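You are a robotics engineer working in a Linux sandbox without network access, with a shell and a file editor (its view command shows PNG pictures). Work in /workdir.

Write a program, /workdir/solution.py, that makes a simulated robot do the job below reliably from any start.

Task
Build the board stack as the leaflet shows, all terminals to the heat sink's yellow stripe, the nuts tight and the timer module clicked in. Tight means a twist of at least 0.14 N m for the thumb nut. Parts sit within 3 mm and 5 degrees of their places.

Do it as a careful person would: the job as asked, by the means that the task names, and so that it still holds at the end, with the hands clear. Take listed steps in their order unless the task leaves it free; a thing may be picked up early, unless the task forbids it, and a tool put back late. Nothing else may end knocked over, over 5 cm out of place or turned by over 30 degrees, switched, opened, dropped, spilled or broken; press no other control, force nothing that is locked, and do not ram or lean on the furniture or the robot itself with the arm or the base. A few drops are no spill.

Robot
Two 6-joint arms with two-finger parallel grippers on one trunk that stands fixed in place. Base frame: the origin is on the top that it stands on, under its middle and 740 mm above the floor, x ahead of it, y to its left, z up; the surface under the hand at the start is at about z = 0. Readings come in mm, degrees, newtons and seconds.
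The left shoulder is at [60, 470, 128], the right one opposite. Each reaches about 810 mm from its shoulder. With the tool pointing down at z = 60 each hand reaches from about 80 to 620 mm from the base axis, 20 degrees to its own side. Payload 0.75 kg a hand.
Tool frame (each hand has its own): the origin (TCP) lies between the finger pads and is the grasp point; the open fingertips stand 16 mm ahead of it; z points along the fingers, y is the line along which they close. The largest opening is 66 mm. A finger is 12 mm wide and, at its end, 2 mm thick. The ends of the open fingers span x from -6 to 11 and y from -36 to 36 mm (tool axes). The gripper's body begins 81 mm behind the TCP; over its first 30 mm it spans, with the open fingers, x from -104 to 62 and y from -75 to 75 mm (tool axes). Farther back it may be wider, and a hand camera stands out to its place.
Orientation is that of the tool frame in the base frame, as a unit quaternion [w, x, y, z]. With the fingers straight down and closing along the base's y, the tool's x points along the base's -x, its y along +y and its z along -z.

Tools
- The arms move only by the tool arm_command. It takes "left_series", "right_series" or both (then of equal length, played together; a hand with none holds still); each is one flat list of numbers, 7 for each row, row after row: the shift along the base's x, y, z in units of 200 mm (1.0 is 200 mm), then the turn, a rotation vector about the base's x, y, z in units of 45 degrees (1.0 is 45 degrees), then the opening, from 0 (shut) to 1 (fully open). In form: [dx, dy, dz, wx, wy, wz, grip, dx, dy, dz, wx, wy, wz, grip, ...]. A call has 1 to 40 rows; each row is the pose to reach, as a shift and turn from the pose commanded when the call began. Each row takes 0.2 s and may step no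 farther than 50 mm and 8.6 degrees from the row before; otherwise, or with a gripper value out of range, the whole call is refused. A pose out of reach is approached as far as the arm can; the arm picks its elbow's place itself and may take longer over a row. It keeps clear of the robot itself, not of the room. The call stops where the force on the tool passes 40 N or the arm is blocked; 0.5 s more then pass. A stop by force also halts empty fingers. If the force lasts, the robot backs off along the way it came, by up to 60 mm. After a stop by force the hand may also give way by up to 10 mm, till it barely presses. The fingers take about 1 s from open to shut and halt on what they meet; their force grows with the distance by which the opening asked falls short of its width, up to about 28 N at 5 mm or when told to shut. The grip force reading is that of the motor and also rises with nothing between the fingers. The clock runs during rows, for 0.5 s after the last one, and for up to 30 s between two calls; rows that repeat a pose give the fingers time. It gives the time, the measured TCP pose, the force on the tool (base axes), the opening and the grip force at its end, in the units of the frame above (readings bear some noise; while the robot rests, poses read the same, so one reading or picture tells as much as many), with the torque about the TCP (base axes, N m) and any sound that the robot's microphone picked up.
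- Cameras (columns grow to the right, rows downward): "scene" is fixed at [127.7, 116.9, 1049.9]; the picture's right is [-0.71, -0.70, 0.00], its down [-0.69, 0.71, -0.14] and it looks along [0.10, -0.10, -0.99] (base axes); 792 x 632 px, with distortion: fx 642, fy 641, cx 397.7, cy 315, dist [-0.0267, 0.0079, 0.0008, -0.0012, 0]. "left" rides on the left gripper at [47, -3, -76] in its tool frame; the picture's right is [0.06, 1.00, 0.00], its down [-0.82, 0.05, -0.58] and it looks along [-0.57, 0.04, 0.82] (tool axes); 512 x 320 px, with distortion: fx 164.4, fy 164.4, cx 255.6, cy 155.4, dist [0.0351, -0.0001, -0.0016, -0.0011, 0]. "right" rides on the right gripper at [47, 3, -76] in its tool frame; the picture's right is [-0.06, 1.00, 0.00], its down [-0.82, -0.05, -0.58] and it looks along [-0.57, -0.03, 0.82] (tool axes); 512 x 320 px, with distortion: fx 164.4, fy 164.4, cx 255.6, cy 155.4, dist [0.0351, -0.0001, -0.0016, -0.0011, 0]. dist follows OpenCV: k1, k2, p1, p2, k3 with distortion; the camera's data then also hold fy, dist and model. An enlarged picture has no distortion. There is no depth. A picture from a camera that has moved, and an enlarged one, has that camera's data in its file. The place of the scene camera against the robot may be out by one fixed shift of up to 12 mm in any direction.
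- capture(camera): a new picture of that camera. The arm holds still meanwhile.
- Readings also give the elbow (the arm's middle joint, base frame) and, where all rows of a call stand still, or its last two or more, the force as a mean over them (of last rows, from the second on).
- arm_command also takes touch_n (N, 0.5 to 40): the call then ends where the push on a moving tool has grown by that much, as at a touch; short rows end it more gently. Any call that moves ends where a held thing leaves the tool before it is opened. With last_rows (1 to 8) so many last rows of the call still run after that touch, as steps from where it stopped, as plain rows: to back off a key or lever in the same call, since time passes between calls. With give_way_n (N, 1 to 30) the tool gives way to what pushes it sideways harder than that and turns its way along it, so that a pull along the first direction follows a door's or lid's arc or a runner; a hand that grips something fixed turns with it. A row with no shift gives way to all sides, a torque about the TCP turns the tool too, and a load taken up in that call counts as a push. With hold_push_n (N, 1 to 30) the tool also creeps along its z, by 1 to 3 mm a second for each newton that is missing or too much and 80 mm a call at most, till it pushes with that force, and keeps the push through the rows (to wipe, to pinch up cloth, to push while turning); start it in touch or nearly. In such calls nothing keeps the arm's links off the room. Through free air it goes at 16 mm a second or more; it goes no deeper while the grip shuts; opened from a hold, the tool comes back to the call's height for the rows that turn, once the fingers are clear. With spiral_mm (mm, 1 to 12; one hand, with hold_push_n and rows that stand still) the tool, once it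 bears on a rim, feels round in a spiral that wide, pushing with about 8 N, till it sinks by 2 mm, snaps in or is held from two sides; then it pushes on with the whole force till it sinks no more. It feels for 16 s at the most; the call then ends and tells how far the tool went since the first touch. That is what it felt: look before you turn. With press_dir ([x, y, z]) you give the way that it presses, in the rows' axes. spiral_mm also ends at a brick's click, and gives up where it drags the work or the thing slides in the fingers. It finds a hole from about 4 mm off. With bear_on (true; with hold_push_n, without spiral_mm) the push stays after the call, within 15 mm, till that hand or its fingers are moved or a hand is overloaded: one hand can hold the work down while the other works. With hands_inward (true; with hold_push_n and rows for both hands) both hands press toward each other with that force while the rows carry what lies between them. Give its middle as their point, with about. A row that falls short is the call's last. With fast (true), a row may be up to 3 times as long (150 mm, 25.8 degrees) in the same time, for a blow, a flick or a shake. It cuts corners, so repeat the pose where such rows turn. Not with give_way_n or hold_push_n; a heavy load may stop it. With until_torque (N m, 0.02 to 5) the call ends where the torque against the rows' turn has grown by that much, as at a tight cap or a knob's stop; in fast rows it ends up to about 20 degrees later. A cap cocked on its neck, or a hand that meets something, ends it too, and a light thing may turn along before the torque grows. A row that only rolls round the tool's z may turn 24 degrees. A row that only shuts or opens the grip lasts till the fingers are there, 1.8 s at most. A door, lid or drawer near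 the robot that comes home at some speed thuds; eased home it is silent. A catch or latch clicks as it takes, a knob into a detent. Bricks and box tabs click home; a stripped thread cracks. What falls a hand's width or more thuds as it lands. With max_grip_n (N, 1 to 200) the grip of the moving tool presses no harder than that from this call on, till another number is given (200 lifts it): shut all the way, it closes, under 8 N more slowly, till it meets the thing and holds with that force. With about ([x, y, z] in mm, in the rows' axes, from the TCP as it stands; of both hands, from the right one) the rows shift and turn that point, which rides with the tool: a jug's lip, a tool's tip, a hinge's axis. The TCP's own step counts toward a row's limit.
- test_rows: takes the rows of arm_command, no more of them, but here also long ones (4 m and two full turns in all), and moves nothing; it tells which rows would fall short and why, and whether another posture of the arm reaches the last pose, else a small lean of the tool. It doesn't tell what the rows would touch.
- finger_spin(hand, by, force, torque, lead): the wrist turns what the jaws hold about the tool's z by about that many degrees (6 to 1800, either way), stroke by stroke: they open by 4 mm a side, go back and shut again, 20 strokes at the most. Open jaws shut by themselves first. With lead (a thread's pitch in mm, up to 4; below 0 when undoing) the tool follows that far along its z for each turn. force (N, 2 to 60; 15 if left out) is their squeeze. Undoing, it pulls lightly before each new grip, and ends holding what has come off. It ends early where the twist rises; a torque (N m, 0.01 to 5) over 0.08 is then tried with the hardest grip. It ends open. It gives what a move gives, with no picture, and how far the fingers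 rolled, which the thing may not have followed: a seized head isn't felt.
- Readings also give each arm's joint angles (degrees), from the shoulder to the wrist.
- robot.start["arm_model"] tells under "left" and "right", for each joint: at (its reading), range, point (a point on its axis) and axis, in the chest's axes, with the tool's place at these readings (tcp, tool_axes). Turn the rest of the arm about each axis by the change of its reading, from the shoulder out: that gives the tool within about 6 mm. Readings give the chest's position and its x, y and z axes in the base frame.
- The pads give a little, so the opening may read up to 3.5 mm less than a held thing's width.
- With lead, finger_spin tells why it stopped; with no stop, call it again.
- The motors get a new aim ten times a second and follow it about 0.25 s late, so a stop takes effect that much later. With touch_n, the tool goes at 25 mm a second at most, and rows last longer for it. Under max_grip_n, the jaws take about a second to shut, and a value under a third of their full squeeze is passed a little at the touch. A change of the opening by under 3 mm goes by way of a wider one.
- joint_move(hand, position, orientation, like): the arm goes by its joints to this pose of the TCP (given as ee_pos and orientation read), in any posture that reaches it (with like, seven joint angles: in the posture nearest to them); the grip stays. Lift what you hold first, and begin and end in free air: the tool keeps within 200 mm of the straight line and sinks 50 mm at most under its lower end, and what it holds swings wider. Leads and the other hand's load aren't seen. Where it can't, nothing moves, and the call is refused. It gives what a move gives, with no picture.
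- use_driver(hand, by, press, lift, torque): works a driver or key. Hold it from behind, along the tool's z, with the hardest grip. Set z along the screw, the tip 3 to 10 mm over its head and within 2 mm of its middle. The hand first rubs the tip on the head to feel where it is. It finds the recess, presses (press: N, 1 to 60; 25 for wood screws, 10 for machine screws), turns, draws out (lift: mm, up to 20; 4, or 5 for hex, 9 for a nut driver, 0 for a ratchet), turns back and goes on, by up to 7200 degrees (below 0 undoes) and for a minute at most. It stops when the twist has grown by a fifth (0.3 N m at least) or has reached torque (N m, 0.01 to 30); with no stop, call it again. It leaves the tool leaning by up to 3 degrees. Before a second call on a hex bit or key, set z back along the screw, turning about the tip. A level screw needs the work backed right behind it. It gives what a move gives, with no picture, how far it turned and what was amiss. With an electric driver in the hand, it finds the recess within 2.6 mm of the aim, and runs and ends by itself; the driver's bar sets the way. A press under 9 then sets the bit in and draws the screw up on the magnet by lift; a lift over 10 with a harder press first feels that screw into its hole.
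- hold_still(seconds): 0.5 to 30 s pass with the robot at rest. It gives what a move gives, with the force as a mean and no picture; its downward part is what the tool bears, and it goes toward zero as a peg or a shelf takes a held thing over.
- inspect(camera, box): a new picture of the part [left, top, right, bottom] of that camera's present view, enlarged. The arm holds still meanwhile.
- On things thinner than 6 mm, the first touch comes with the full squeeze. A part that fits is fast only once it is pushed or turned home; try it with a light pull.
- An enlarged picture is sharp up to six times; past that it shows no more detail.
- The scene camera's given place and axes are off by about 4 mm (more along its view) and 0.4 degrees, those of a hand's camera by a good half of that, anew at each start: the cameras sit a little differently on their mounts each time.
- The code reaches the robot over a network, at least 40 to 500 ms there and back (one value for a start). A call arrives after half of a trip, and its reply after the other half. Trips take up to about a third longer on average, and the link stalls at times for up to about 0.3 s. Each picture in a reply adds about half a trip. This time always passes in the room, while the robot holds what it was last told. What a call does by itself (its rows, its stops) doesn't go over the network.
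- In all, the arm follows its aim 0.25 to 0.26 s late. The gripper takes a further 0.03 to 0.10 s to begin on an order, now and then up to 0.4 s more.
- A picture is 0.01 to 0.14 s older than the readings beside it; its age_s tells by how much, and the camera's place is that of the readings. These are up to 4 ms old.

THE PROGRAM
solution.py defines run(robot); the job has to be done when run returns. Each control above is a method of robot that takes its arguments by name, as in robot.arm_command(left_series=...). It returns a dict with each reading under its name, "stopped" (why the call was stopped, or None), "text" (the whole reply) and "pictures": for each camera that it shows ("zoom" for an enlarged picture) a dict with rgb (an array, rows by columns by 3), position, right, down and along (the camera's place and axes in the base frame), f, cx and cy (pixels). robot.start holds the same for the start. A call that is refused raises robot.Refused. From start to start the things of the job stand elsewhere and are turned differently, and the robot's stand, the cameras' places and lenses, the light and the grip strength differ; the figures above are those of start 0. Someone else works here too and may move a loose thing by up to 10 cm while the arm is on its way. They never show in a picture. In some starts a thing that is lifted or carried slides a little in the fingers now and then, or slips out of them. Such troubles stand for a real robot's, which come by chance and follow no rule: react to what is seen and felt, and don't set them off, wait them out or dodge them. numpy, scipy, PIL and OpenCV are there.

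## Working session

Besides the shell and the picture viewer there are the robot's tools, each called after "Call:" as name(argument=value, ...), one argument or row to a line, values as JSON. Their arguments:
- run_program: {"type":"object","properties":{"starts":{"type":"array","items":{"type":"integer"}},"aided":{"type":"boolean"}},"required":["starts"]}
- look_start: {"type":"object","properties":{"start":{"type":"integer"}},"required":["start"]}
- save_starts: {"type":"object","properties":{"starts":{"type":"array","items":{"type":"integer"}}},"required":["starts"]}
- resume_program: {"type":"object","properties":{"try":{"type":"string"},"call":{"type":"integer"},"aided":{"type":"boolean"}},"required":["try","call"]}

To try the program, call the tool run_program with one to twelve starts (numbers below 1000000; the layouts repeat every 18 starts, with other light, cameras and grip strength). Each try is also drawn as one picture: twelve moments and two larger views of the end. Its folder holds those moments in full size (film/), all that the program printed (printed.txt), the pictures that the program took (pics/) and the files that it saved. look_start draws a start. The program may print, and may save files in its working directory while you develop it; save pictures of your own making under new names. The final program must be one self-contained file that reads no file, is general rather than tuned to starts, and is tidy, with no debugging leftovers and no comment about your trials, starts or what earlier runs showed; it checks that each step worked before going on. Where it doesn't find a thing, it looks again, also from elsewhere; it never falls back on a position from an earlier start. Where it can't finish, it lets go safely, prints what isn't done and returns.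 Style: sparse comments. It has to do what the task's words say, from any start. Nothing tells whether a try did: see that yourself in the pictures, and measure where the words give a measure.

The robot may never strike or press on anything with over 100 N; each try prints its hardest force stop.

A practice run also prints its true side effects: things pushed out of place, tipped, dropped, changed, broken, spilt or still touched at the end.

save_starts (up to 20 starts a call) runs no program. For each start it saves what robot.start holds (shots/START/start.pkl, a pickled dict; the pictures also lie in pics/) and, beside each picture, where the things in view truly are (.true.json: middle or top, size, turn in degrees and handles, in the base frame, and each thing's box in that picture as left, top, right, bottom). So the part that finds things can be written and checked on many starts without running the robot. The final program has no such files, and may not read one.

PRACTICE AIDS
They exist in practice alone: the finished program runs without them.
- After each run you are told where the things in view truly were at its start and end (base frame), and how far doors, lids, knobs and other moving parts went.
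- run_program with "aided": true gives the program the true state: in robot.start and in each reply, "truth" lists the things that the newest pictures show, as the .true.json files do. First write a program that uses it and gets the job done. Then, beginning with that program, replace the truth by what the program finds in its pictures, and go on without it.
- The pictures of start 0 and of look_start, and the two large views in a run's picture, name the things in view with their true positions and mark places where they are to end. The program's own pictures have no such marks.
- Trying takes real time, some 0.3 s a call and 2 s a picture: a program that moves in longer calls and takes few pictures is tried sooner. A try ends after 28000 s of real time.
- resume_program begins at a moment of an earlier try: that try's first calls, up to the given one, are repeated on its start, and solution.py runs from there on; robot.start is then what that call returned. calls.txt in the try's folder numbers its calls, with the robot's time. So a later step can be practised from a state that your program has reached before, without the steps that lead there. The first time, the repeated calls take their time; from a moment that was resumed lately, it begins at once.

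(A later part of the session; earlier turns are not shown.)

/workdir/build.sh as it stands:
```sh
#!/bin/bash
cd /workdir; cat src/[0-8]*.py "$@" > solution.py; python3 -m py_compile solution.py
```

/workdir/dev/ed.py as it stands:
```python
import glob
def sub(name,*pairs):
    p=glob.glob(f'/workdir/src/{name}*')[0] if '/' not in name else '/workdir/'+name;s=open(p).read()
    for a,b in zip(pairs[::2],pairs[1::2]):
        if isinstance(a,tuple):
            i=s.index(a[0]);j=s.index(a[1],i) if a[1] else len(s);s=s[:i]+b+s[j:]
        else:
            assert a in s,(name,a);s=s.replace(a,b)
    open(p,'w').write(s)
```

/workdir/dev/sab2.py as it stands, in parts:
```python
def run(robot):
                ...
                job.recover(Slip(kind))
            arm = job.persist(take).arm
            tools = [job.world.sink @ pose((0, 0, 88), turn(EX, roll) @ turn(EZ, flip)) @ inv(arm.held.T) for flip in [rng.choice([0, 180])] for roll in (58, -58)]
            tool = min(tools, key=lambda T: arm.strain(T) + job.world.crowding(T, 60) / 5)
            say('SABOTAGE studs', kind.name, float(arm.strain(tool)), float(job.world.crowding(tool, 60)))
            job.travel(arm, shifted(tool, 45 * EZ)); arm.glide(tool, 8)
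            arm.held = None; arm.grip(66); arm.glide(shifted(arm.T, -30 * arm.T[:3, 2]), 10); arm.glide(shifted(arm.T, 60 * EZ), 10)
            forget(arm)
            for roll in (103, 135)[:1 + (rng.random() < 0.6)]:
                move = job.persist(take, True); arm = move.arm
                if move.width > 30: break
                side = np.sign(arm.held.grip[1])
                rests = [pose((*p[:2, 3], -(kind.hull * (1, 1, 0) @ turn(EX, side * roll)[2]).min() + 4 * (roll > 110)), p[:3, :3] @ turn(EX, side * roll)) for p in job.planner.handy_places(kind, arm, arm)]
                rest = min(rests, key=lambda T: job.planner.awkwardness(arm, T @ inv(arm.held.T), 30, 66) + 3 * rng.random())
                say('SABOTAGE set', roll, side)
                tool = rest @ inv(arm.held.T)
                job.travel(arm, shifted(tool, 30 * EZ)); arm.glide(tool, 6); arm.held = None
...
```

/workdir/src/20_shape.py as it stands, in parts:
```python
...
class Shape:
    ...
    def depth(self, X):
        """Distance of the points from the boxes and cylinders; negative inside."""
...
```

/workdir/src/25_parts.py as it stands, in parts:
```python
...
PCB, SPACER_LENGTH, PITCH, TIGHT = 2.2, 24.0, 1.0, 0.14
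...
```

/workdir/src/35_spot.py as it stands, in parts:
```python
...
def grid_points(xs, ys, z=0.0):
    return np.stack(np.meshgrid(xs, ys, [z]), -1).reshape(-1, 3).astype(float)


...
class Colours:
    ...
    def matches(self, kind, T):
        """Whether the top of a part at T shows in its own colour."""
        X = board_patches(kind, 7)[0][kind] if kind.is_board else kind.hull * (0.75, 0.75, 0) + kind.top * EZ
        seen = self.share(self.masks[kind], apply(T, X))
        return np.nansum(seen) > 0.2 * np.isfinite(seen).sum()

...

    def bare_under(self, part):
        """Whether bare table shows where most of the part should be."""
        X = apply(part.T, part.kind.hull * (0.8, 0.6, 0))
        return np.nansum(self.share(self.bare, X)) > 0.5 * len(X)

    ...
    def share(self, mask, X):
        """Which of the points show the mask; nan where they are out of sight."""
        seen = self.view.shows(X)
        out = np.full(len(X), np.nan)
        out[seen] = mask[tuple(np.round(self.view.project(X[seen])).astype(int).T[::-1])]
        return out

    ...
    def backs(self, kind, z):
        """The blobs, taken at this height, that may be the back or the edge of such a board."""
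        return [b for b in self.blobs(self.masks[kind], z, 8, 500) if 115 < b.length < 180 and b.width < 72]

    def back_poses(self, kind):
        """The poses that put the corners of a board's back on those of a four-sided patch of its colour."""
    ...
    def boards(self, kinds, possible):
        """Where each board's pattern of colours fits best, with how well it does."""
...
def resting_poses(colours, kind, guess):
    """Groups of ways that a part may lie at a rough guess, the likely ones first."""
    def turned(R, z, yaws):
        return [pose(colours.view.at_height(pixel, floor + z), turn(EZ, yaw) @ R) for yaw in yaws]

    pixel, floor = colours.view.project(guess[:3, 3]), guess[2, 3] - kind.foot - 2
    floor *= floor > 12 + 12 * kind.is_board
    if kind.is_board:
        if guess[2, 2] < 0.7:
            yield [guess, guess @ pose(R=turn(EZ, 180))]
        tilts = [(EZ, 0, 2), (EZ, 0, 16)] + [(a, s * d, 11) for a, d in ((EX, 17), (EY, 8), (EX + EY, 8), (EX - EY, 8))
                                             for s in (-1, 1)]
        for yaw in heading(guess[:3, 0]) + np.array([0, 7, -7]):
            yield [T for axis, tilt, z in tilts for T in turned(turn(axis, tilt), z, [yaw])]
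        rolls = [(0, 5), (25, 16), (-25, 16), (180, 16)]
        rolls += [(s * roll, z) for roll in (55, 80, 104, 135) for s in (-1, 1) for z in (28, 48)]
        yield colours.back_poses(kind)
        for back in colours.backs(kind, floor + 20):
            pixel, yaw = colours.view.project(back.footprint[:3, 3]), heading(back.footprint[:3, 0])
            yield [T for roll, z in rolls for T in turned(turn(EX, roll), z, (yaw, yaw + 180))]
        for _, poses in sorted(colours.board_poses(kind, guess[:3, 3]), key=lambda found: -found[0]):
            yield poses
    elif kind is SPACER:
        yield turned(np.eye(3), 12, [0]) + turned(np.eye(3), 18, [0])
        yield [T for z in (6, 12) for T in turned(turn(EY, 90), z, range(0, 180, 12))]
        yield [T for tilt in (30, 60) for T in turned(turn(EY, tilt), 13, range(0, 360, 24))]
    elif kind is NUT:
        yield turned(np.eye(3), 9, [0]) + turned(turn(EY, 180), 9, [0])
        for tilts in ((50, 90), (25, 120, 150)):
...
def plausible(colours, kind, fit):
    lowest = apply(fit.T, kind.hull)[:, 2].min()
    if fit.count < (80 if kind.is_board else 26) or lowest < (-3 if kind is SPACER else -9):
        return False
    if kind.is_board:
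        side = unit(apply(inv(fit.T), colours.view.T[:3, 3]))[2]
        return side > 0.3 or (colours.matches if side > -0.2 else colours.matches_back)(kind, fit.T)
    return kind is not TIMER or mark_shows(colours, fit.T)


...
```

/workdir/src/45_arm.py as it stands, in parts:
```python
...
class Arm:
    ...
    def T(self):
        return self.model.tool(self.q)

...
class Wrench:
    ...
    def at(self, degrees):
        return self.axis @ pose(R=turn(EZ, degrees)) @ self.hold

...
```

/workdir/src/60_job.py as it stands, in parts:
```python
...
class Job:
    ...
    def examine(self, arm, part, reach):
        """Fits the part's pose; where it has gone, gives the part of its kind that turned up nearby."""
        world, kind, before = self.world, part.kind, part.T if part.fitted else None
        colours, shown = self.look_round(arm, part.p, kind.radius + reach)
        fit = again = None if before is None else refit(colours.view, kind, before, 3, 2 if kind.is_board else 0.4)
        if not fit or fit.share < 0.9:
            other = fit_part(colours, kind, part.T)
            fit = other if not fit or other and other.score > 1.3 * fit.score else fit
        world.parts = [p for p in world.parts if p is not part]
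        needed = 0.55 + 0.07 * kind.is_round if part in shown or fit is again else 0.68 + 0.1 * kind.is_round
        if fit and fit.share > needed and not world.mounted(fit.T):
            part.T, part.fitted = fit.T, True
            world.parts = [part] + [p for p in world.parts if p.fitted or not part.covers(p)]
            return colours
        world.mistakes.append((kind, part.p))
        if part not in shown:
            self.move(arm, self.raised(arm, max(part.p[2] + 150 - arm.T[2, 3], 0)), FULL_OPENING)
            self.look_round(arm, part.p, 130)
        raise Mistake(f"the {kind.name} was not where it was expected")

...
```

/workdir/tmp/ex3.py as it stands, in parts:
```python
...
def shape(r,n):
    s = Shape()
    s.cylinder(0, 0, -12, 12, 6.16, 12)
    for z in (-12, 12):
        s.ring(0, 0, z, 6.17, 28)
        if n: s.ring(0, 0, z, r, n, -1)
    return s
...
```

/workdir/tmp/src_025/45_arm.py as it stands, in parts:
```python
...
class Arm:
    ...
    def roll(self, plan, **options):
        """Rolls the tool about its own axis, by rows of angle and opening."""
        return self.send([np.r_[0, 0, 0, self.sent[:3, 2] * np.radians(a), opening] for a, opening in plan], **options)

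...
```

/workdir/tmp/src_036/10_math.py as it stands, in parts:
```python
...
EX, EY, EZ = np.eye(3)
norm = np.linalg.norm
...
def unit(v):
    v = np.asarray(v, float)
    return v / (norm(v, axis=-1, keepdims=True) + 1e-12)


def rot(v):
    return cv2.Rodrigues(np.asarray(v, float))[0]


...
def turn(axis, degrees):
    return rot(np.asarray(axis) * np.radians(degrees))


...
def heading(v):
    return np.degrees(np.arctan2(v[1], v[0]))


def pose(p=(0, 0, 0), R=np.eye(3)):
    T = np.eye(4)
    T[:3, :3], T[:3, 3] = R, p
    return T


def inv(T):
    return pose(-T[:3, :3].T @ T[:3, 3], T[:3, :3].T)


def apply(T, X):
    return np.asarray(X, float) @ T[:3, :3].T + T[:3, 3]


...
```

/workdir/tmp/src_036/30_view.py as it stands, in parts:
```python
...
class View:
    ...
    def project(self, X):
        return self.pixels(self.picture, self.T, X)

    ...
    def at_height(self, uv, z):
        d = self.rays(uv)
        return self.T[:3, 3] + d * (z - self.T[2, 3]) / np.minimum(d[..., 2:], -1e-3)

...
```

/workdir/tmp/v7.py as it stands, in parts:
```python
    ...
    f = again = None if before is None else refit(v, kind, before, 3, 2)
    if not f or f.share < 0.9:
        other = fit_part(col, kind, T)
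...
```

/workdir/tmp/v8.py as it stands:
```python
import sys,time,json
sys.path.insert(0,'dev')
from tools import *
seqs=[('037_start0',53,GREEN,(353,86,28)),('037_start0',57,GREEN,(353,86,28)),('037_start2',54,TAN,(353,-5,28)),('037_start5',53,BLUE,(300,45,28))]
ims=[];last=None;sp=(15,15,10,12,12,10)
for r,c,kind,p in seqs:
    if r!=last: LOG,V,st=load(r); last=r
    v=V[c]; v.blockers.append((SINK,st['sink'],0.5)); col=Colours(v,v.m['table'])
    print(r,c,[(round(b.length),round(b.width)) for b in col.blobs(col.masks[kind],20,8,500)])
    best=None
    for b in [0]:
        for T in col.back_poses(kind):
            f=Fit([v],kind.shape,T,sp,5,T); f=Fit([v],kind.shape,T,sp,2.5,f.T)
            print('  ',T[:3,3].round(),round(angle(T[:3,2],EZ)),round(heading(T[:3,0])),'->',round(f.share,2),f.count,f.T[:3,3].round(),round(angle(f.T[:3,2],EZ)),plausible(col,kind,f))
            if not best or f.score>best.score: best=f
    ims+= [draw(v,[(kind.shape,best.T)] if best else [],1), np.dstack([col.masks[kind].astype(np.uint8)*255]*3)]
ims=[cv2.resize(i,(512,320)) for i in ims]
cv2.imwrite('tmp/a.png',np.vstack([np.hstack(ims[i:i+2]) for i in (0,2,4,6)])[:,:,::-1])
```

View /workdir/tmp/a.png

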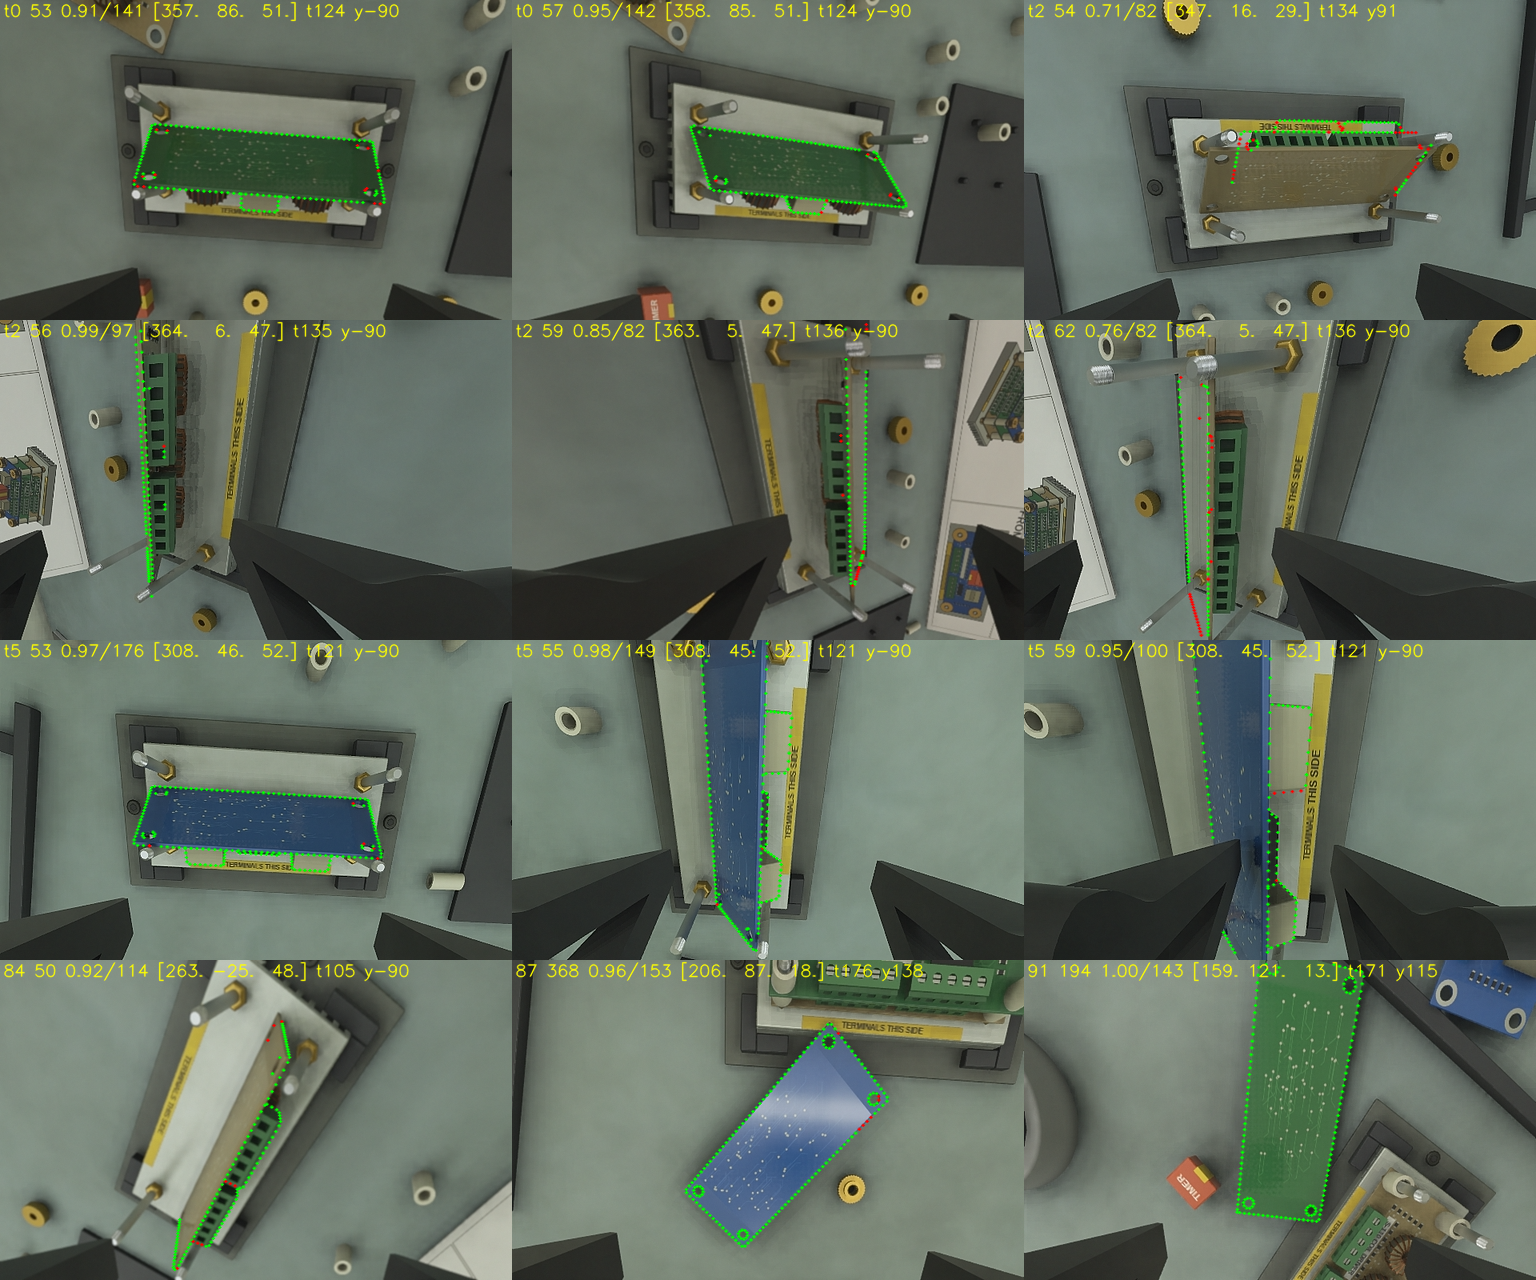

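```bash
cd /workdir && sed -n 140,224p src/25_parts.py; grep -n "def look" -A22 src/45_arm.py; grep -n "def blockers" -A6 src/45_arm.py
```

```text
    balls += [(0, 0, z, 38) for z in (-135, -170, -205)]
    return np.array(balls, float)


def leaflet_shape():
    """The sheet, in a frame at the middle of its foot with z up the page."""
    s = Shape()
    s.box(5, 0, 0, 300, 10, 424)
    return s


def stands_shape(shoulders):
    """The trunk, which leans back, and the arms' stands."""
    s = Shape()
    s.cylinder(0, 0, 0, 56, 54)
    s.cylinder(0, 0, 56, 100, 39)
    for z in range(100, 500, 40):
        s.cylinder(20 - 0.35 * z, 0, z, z + 40, 25 + z / 40)
    for x, y, _ in shoulders:
        s.cylinder(x, y, 0, 22, 100)
        s.cylinder(x, y, 22, 200, 66)
        s.box(x - 140, y, 0, 70, 130, 130)
    return s


def wall_shape():
    """The wall behind the bench, to whose middle the heat sink's nest is screwed."""
    s = Shape()
    s.box(0, BENCH_HALF[1] + 200, 0, 1000, 2000, 400)
    return s


class Kind:
    """A sort of part: its box from low to high, the point where the pads take it, its widths
    along x and y at that point, and the room that the open fingers leave round it."""

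    def __init__(self, name, shape, low, high, grip, widths, room, fittings=()):
        self.name, self.shape, self.widths, self.room, self.fittings = name, shape, widths, room, fittings
        self.grip, self.foot, self.top = np.array(grip, float), -low[2], high[2]
        self.is_board, self.is_round = bool(fittings), widths[0] == widths[1]
        self.spins = range(0, 360, 15 if self.is_round else 180 if self.is_board else 90)
        grid = np.array(list(itertools.product(*(np.linspace(a, b, 2 + int((b - a) / 12))
                                                 for a, b in zip(low, high)))))
        if self.is_round:
            grid = np.array([turn(EZ, a) @ (high[0], 0, z) for a in range(0, 360, 30) for z in (low[2], high[2])])
        self.hull, self.radius = grid, norm(grid, axis=1).max()

    def width(self, direction):
        return self.widths[int(abs(direction[1]) > abs(direction[0]))]


def board_kind(name, fittings, far_face, height):
    return Kind(name, board_shape(fittings), (-70, -29, -PCB), (70, 29, 16),
                (0, (far_face - 26.6) / 2, height), (140, far_face + 26.6), 18, fittings)


SINK, STUD_TIP, PAD, LEAFLET, WALL = sink_shape(), stud_tip_shape(), pad_shape(), leaflet_shape(), wall_shape()
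TAN = board_kind("tan board", ("coil", "coil", "coil"), 25, 9.0)
GREEN = board_kind("green board", ("coil", "relay", "coil"), 23, 9.0)
BLUE = board_kind("blue board", ("relay", "socket", "relay"), 21.5, 7.0)
SPACER = Kind("spacer", spacer_shape(), (-6, -6, -12), (6, 6, 12), (0, 0, 4), (12, 12), 16)
NUT = Kind("thumb nut", nut_shape(), (-10, -10, -7), (10, 10, 7), (0, 0, 4), (20, 20), 14)
TIMER = Kind("timer module", timer_shape(), (-13, -10.5, -14), (13, 10.5, 14), (0, 0, 5), (26, 21), 20)


class Part:
    def __init__(self, kind, T):
        self.kind, self.T, self.home = kind, T, T
        self.fitted, self.tries, self.bad_holds = False, 0, []
        self.grip, self.width = kind.grip, min(kind.widths)

    @property
    def p(self):
        return self.T[:3, 3]

    def covers(self, other):
        """Whether the other part would lie inside this one."""
        return self.kind.shape.depth(apply(inv(self.T), [other.p]))[0] < 5

    def hides(self, p, view):
        """Whether the part is on the view's line of sight through p."""
        eye, beyond = apply(inv(self.T), [view.T[:3, 3], view.at_height(view.project(p), -5)])
        return self.kind.shape.hides(beyond[None], eye, 3)[0]


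249:    def look(self, points, blockers=()):
250-        """An enlarged view that takes in the points."""
251-        uv = View.pixels(self.lens, self.T @ self.mount, points)
252-        size = np.array(self.lens["rgb"].shape[1::-1])
253-        low, high = np.clip(uv.min(0), 0, size), np.clip(uv.max(0), 0, size)
254-        span = size * np.clip(((high - low) / size).max(), 1 / 6, 1)
255-        corner = np.clip((low + high - span) / 2, 0, size - span)
256-        reply = self.robot.inspect(camera=self.hand, box=[int(v) for v in (*corner, *(corner + span))])
257-        self.sounds.append(reply.get("heard"))
258-        return View(reply["pictures"]["zoom"], self.T @ self.mount, [*self.blockers(), *blockers])
259-
260-    def find_fingers(self):
261-        """Corrects the camera's place on the hand by where it sees the fingertips."""
262-        shape = fingertips_shape(self.gap)
263-        view = self.look(apply(self.T, around(FINGERTIP, (12, self.gap / 2 + 16, 8))))
264-        view.blockers = []
265-        starts = [view.slide(shape, shifted(self.T, d * view.T[:3, 2]), 7) for d in (0, -4, 4, -8, 8, -12, 12)]
266-        fits = [Fit([view], shape, self.T, (8, 8, 8, 0.02, 0.02, 1), 2, T, view.T[:3, :3]) for T in starts]
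267-        fit = max(fits, key=lambda f: f.share)
268-        if fit.share > 0.65:
269-            self.mount = inv(fit.T) @ view.T
270-        return fit.share > 0.8
271-
245:    def blockers(self):
246-        hidden = [(fingers_shape(self.gap), self.T, 0.3)]
247-        return hidden + ([(self.held.kind.shape, self.T @ self.held.T, 2)] if self.held else [])
248-
249-    def look(self, points, blockers=()):
250-        """An enlarged view that takes in the points."""
251-        uv = View.pixels(self.lens, self.T @ self.mount, points)
```

```bash
cd /workdir && python3 - <<'EOF'
import sys
sys.path.insert(0,'dev')
from ed import sub
sub('35', ('    def back_poses(self, kind):','    def boards('),'''    def back_poses(self, kind):
        """The poses that put a board's back between the four longest sides of a patch of its colour."""
        back = np.array([(70, 29, -PCB), (70, -29, -PCB), (-70, -29, -PCB), (-70, 29, -PCB)])
        mask = cv2.medianBlur(self.masks[kind].astype(np.uint8), int(4 * self.grain) | 1)
        for contour in cv2.findContours(mask, cv2.RETR_EXTERNAL, cv2.CHAIN_APPROX_NONE)[0]:
            rays = self.view.rays(cv2.approxPolyDP(contour, 2 * self.grain, True)[:, 0]) @ self.view.T[:3, :3]
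            sides = np.cross(rays, np.roll(rays, 1, 0))
            sides = sides[np.sort(np.argsort(norm(sides, axis=1))[-4:])]
            corners = np.cross(sides, np.roll(sides, 1, 0))
            if cv2.contourArea(contour) < 1500 * self.grain ** 2 or np.count_nonzero(corners[:, 2]) < 4:
                continue
            for k in range(4):
                with contextlib.suppress(cv2.error):
                    found, r, p = cv2.solvePnP(np.roll(back, k, 0), corners[:, :2] / corners[:, 2:], np.eye(3), None,
                                               flags=cv2.SOLVEPNP_SQPNP)
                    if found:
                        yield self.view.T @ pose(p.ravel(), rot(r.ravel()))

''','''    if kind.is_board:
        side = unit(apply(inv(fit.T), colours.view.T[:3, 3]))[2]
''','''    if kind.is_board:
        plate = apply(fit.T, kind.hull * (1, 1, 0))
        if any((shape.depth(apply(inv(T), plate)) < -4).mean() > 0.1 for shape, T, _ in colours.view.blockers):
            return False
        side = unit(apply(inv(fit.T), colours.view.T[:3, 3]))[2]
''')
EOF
python3 tmp/v8.py; python3 tmp/v7.py; python3 tmp/v2.py
```

```text
037_start0 53 [(166, 38)]
   [356.  87.  50.] 124 90 -> 0.74 132 [357.  86.  51.] 124 True
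   [356.  88. 188.] 99 176 -> 0.34 45 [356.  87. 194.] 97 False
   [356.  87.  50.] 124 -90 -> 0.91 141 [357.  86.  51.] 124 True
   [356.  88. 188.] 99 -4 -> 0.32 42 [356.  88. 192.] 97 False
037_start0 57 [(157, 39)]
   [357.  84.  49.] 125 90 -> 0.83 144 [358.  85.  51.] 124 True
   [356. 168. 208.] 98 112 -> 0.36 50 [356. 165. 208.] 98 False
   [357.  84.  49.] 125 -90 -> 0.94 141 [358.  85.  51.] 124 True
   [356. 168. 208.] 98 -68 -> 0.37 52 [355. 166. 210.] 98 False
037_start2 54 [(20, 15), (91, 8), (172, 62)]
   [352. -70. 165.] 97 72 -> 0.36 47 [353. -71. 165.] 98 False
   [351.  -8.  52.] 124 90 -> 0.87 152 [352.  -8.  51.] 124 True
   [352. -70. 165.] 97 -108 -> 0.32 42 [352. -71. 170.] 98 False
   [351.  -8.  52.] 124 -90 -> 0.96 130 [352.  -8.  51.] 124 True
037_start5 53 [(167, 38)]
   [306.  46.  52.] 122 90 -> 0.79 142 [308.  46.  52.] 121 True
   [312.  47. 189.] 96 178 -> 0.34 50 [312.  47. 192.] 96 False
   [306.  46.  52.] 122 -90 -> 0.97 176 [308.  46.  51.] 121 True
   [312.  47. 189.] 96 -2 -> 0.32 46 [311.  46. 188.] 96 False
t0 53 0.91/141 [357.  86.  51.] t124 y-90 False 0.5 TRUTH [350.  89.  49.] -90.0 124
t0 57 0.93/140 [358.  85.  51.] t124 y-90 False 0.5 TRUTH [350.  89.  49.] -90.0 124
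t2 54 0.96/131 [352.  -8.  51.] t124 y-90 False 0.5 TRUTH [350. -10.  50.] 90.0 124
t2 56 0.84/49 [352.  -7.  52.] t124 y-89 True 1.5 TRUTH [350. -10.  50.] 90.0 124
t2 59 0.90/122 [352.  -7.  54.] t127 y-90 False 0.1 TRUTH [350. -10.  50.] 90.0 124
t2 62 0.68/68 [349.  -7.  52.] t125 y-89 True 1.7 TRUTH [350. -10.  50.] 90.0 124
t5 53 0.97/176 [308.  46.  51.] t121 y-90 False 0.5 TRUTH [298.  43.  50.] -90.0 121
t5 55 0.98/149 [308.  46.  52.] t121 y-90 True 0.0 TRUTH [298.  43.  50.] -90.0 121
t5 59 0.95/100 [308.  45.  52.] t121 y-90 True 0.0 TRUTH [298.  43.  50.] -90.0 121
84 50 0.92/114 [263. -26.  48.] t104 y-90 False 0.4 TRUTH [274. -11.  50.] -89.0 105
87 368 0.96/153 [206.  87.  18.] t176 y138 False 1.7 TRUTH [205.  99.  12.] -42.0 176
91 194 0.77/106 [158. 122.  14.] t168 y-65 False 0.5 TRUTH [159. 106.   9.] -65.0 172
84 50 0.92/114 [263. -26.  48.] tilt 104 y_up -1.0 0.4 [(array([11., 11.]), 89, 11, 11), (array([196.,  29.]), 2286, 159, 32), (array([99.,  8.]), 660, 89, 9), (array([24., 20.]), 249, 21, 17)]
84 54 0.88/110 [263. -25.  48.] tilt 105 y_up -1.0 2.0 [(array([12., 11.]), 102, 13, 11), (array([144.,  19.]), 815, 117, 18), (array([186.,  22.]), 2133, 159, 23), (array([104.,   9.]), 702, 94, 9)]
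87 368 0.96/153 [206.  87.  18.] tilt 176 y_up 0.0 1.8 [(array([143.,  60.]), 7417, 140, 60)]
91 194 0.77/106 [158. 122.  14.] tilt 168 y_up -0.2 0.5 [(array([143.,  59.]), 7799, 138, 59), (array([64., 18.]), 966, 65, 18)]
83 488 0.97/157 [469. -29.  18.] tilt 175 y_up -0.0 0.6 [(array([41., 35.]), 577, 40, 30), (array([139.,  61.]), 7399, 133, 62)]
95 181 0.75/157 [298.  43.  73.] tilt 52 y_up -0.8 2.8 [(array([204.,  47.]), 5072, 169, 50)]
06 342 0.91/177 [ 83. 118.  25.] tilt 99 y_up 1.0 1.6 [(array([163.,  11.]), 1427, 157, 11)]
06 346 0.89/171 [ 83. 117.  24.] tilt 99 y_up 1.0 1.5 [(array([157.,  11.]), 1561, 154, 12)]
06 359 0.88/152 [ 85. 116.  27.] tilt 103 y_up 1.0 1.3 [(array([155.,   4.]), 469, 152, 5)]
```

```bash
cd /workdir && python3 - <<'EOF'
import sys
sys.path.insert(0,'dev')
from ed import sub
sub('35', ('    def turned(R, z, yaws):','    floor *= '),'''    def turned(R, z, yaws, at=guess):
        p = colours.view.at_height(colours.view.project(at[:3, 3]), floor + z)
        return [pose(p, turn(EZ, yaw) @ R) for yaw in yaws]

    floor = guess[2, 3] - kind.foot - 2
''',('        yield colours.back_poses(kind)\n','        for _, poses in sorted('),'''        backs = [back.footprint @ pose(R=turn(EZ, flip)) for back in colours.backs(kind, floor + 20) for flip in (0, 180)]
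        yield [*colours.back_poses(kind),
               *(turned(turn(EX, roll), z, [heading(T[:3, 0])], T)[0] for T in backs for roll, z in rolls)]
''','''    def bare_under(self, part):''','''    def right_way_round(self, T):
        """Whether what stands out on the near side of a board at T is green just if it is the terminals."""
        _, y, z = apply(inv(T), self.view.T[:3, 3])
        X = apply(T, grid_points((-36, -32, -28, 28, 32, 36), [np.copysign(23, y)], 10))
        return -z > 1.3 * (abs(y) - 23) or np.nansum(np.abs(self.share(self.masks["terminals"], X) - (y < 0))) < 4

    def bare_under(self, part):''','''        return side > 0.3 or (colours.matches if side > -0.2 else colours.matches_back)(kind, fit.T)
''','''        matches = colours.matches if side > -0.2 else colours.matches_back
        return side > 0.3 or matches(kind, fit.T) and colours.right_way_round(fit.T)
''')
EOF
python3 tmp/v7.py; cp tmp/a.png tmp/b.png; python3 tmp/v2.py | cut -c1-70; ./build.sh; python3 dev/lint.py
```

```text
t0 53 0.91/141 [357.  86.  51.] t124 y-90 False 1.4 TRUTH [350.  89.  49.] -90.0 124
t0 57 0.93/140 [358.  85.  51.] t124 y-90 False 1.6 TRUTH [350.  89.  49.] -90.0 124
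t2 54 0.86/150 [352.  -8.  51.] t124 y90 False 1.5 TRUTH [350. -10.  50.] 90.0 124
t2 56 0.87/137 [358. -17.  53.] t134 y72 False 1.1 TRUTH [350. -10.  50.] 90.0 124
t2 59 0.51/74 [359. -16.  53.] t135 y74 True 1.9 TRUTH [350. -10.  50.] 90.0 124
t2 62 0.46/71 [360. -16.  53.] t135 y74 True 2.0 TRUTH [350. -10.  50.] 90.0 124
t5 53 0.97/176 [308.  46.  51.] t121 y-90 False 1.9 TRUTH [298.  43.  50.] -90.0 121
t5 55 0.98/149 [308.  46.  52.] t121 y-90 True 0.0 TRUTH [298.  43.  50.] -90.0 121
t5 59 0.95/100 [308.  45.  52.] t121 y-90 True 0.0 TRUTH [298.  43.  50.] -90.0 121
84 50 0.92/114 [263. -26.  48.] t104 y-90 False 1.7 TRUTH [274. -11.  50.] -89.0 105
87 368 0.96/153 [206.  87.  18.] t176 y138 False 2.3 TRUTH [205.  99.  12.] -42.0 176
91 194 1.00/143 [159. 121.  14.] t171 y115 False 2.0 TRUTH [159. 106.   9.] -65.0 172
84 50 0.92/114 [263. -26.  48.] tilt 104 y_up -1.0 1.7 [(array([11., 1
84 54 0.88/110 [263. -25.  48.] tilt 105 y_up -1.0 2.7 [(array([12., 1
87 368 0.96/153 [206.  87.  18.] tilt 176 y_up 0.0 2.4 [(array([143., 
91 194 1.00/143 [159. 121.  14.] tilt 171 y_up -0.2 1.8 [(array([143.,
83 488 0.97/157 [469. -29.  18.] tilt 175 y_up -0.0 2.0 [(array([41., 
95 181 0.75/157 [298.  43.  73.] tilt 52 y_up -0.8 3.3 [(array([204., 
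06 342 0.91/177 [ 83. 118.  25.] tilt 99 y_up 1.0 1.7 [(array([163.,  
06 346 0.89/171 [ 83. 117.  24.] tilt 99 y_up 1.0 1.7 [(array([157.,  
06 359 0.88/152 [ 85. 116.  27.] tilt 103 y_up 1.0 1.5 [(array([155., 
unused globals ['run']
unused attrs ['__lt__']
unknown attrs ['FIRM', 'LIGHT', 'LOOSE', 'REACH']
long lines 1
```

View /workdir/tmp/b.png

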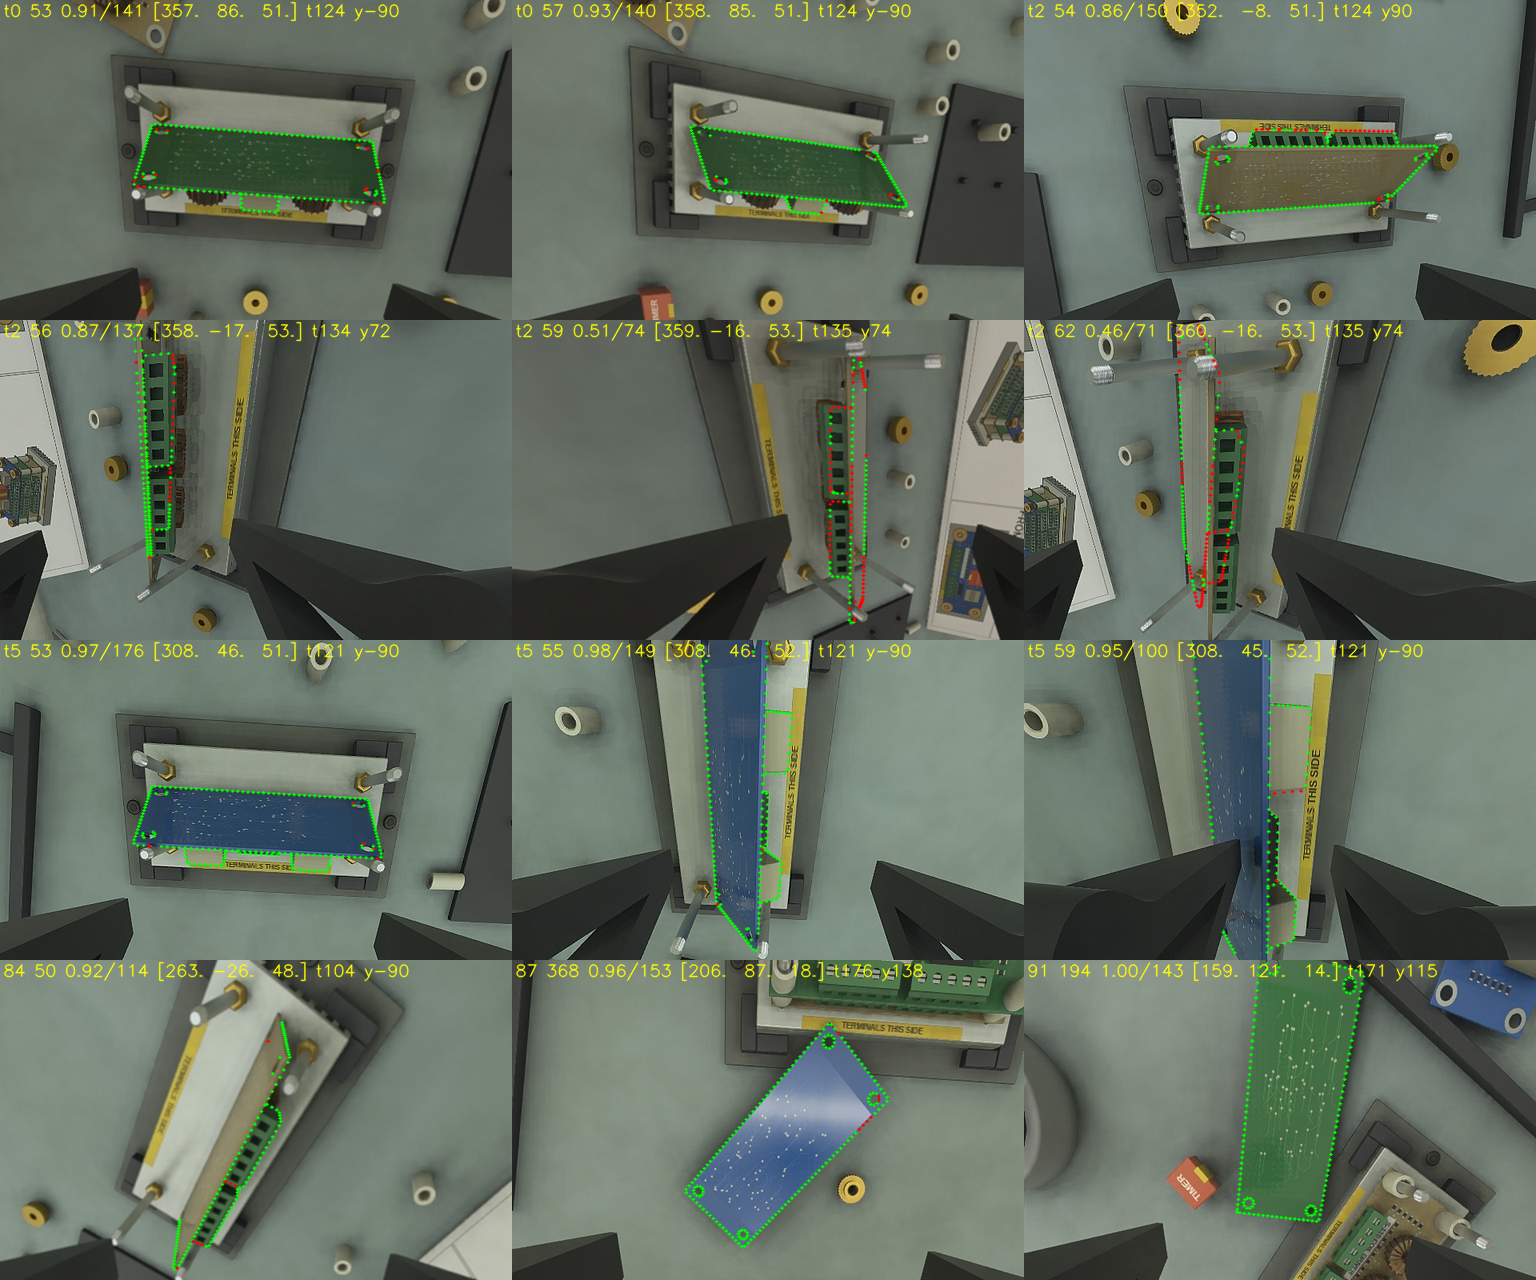

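```bash
cd /workdir && python3 - <<'EOF'
import sys
sys.path.insert(0,'dev')
from ed import sub
sub('35','''        backs = [back.footprint @ pose(R=turn(EZ, flip)) for back in colours.backs(kind, floor + 20) for flip in (0, 180)]''','''        backs = [b.footprint @ pose(R=turn(EZ, flip)) for b in colours.backs(kind, floor + 20) for flip in (0, 180)]''')
sub('60','''        if not fit or fit.share < 0.9:''','''        if not fit or fit.share < (0.7 if kind.is_board and abs(fit.T[2, 2]) < 0.7 else 0.9):''')
sub('tmp/v7.py','f.share < 0.9:','f.share < 0.7:')
sub('dev/sab2.py','for roll in (103, 135)[:1 + (rng.random() < 0.6)]:','for roll in [(), (), (103,), (135,)][rng.integers(4)]:')
EOF
python3 tmp/v7.py | sed -n 3,6p; ./build.sh; python3 dev/lint.py | tail -1; ./build.sh dev/hooks.py dev/sab2.py
```

```text
t2 54 0.86/150 [352.  -8.  51.] t124 y90 False 1.5 TRUTH [350. -10.  50.] 90.0 124
t2 56 0.76/98 [351.  -7.  53.] t124 y90 True 0.0 TRUTH [350. -10.  50.] 90.0 124
t2 59 0.91/125 [351.  -7.  53.] t124 y90 True 0.0 TRUTH [350. -10.  50.] 90.0 124
t2 62 0.96/136 [350.  -8.  53.] t123 y90 True 0.0 TRUTH [350. -10.  50.] 90.0 124
long lines 0
```

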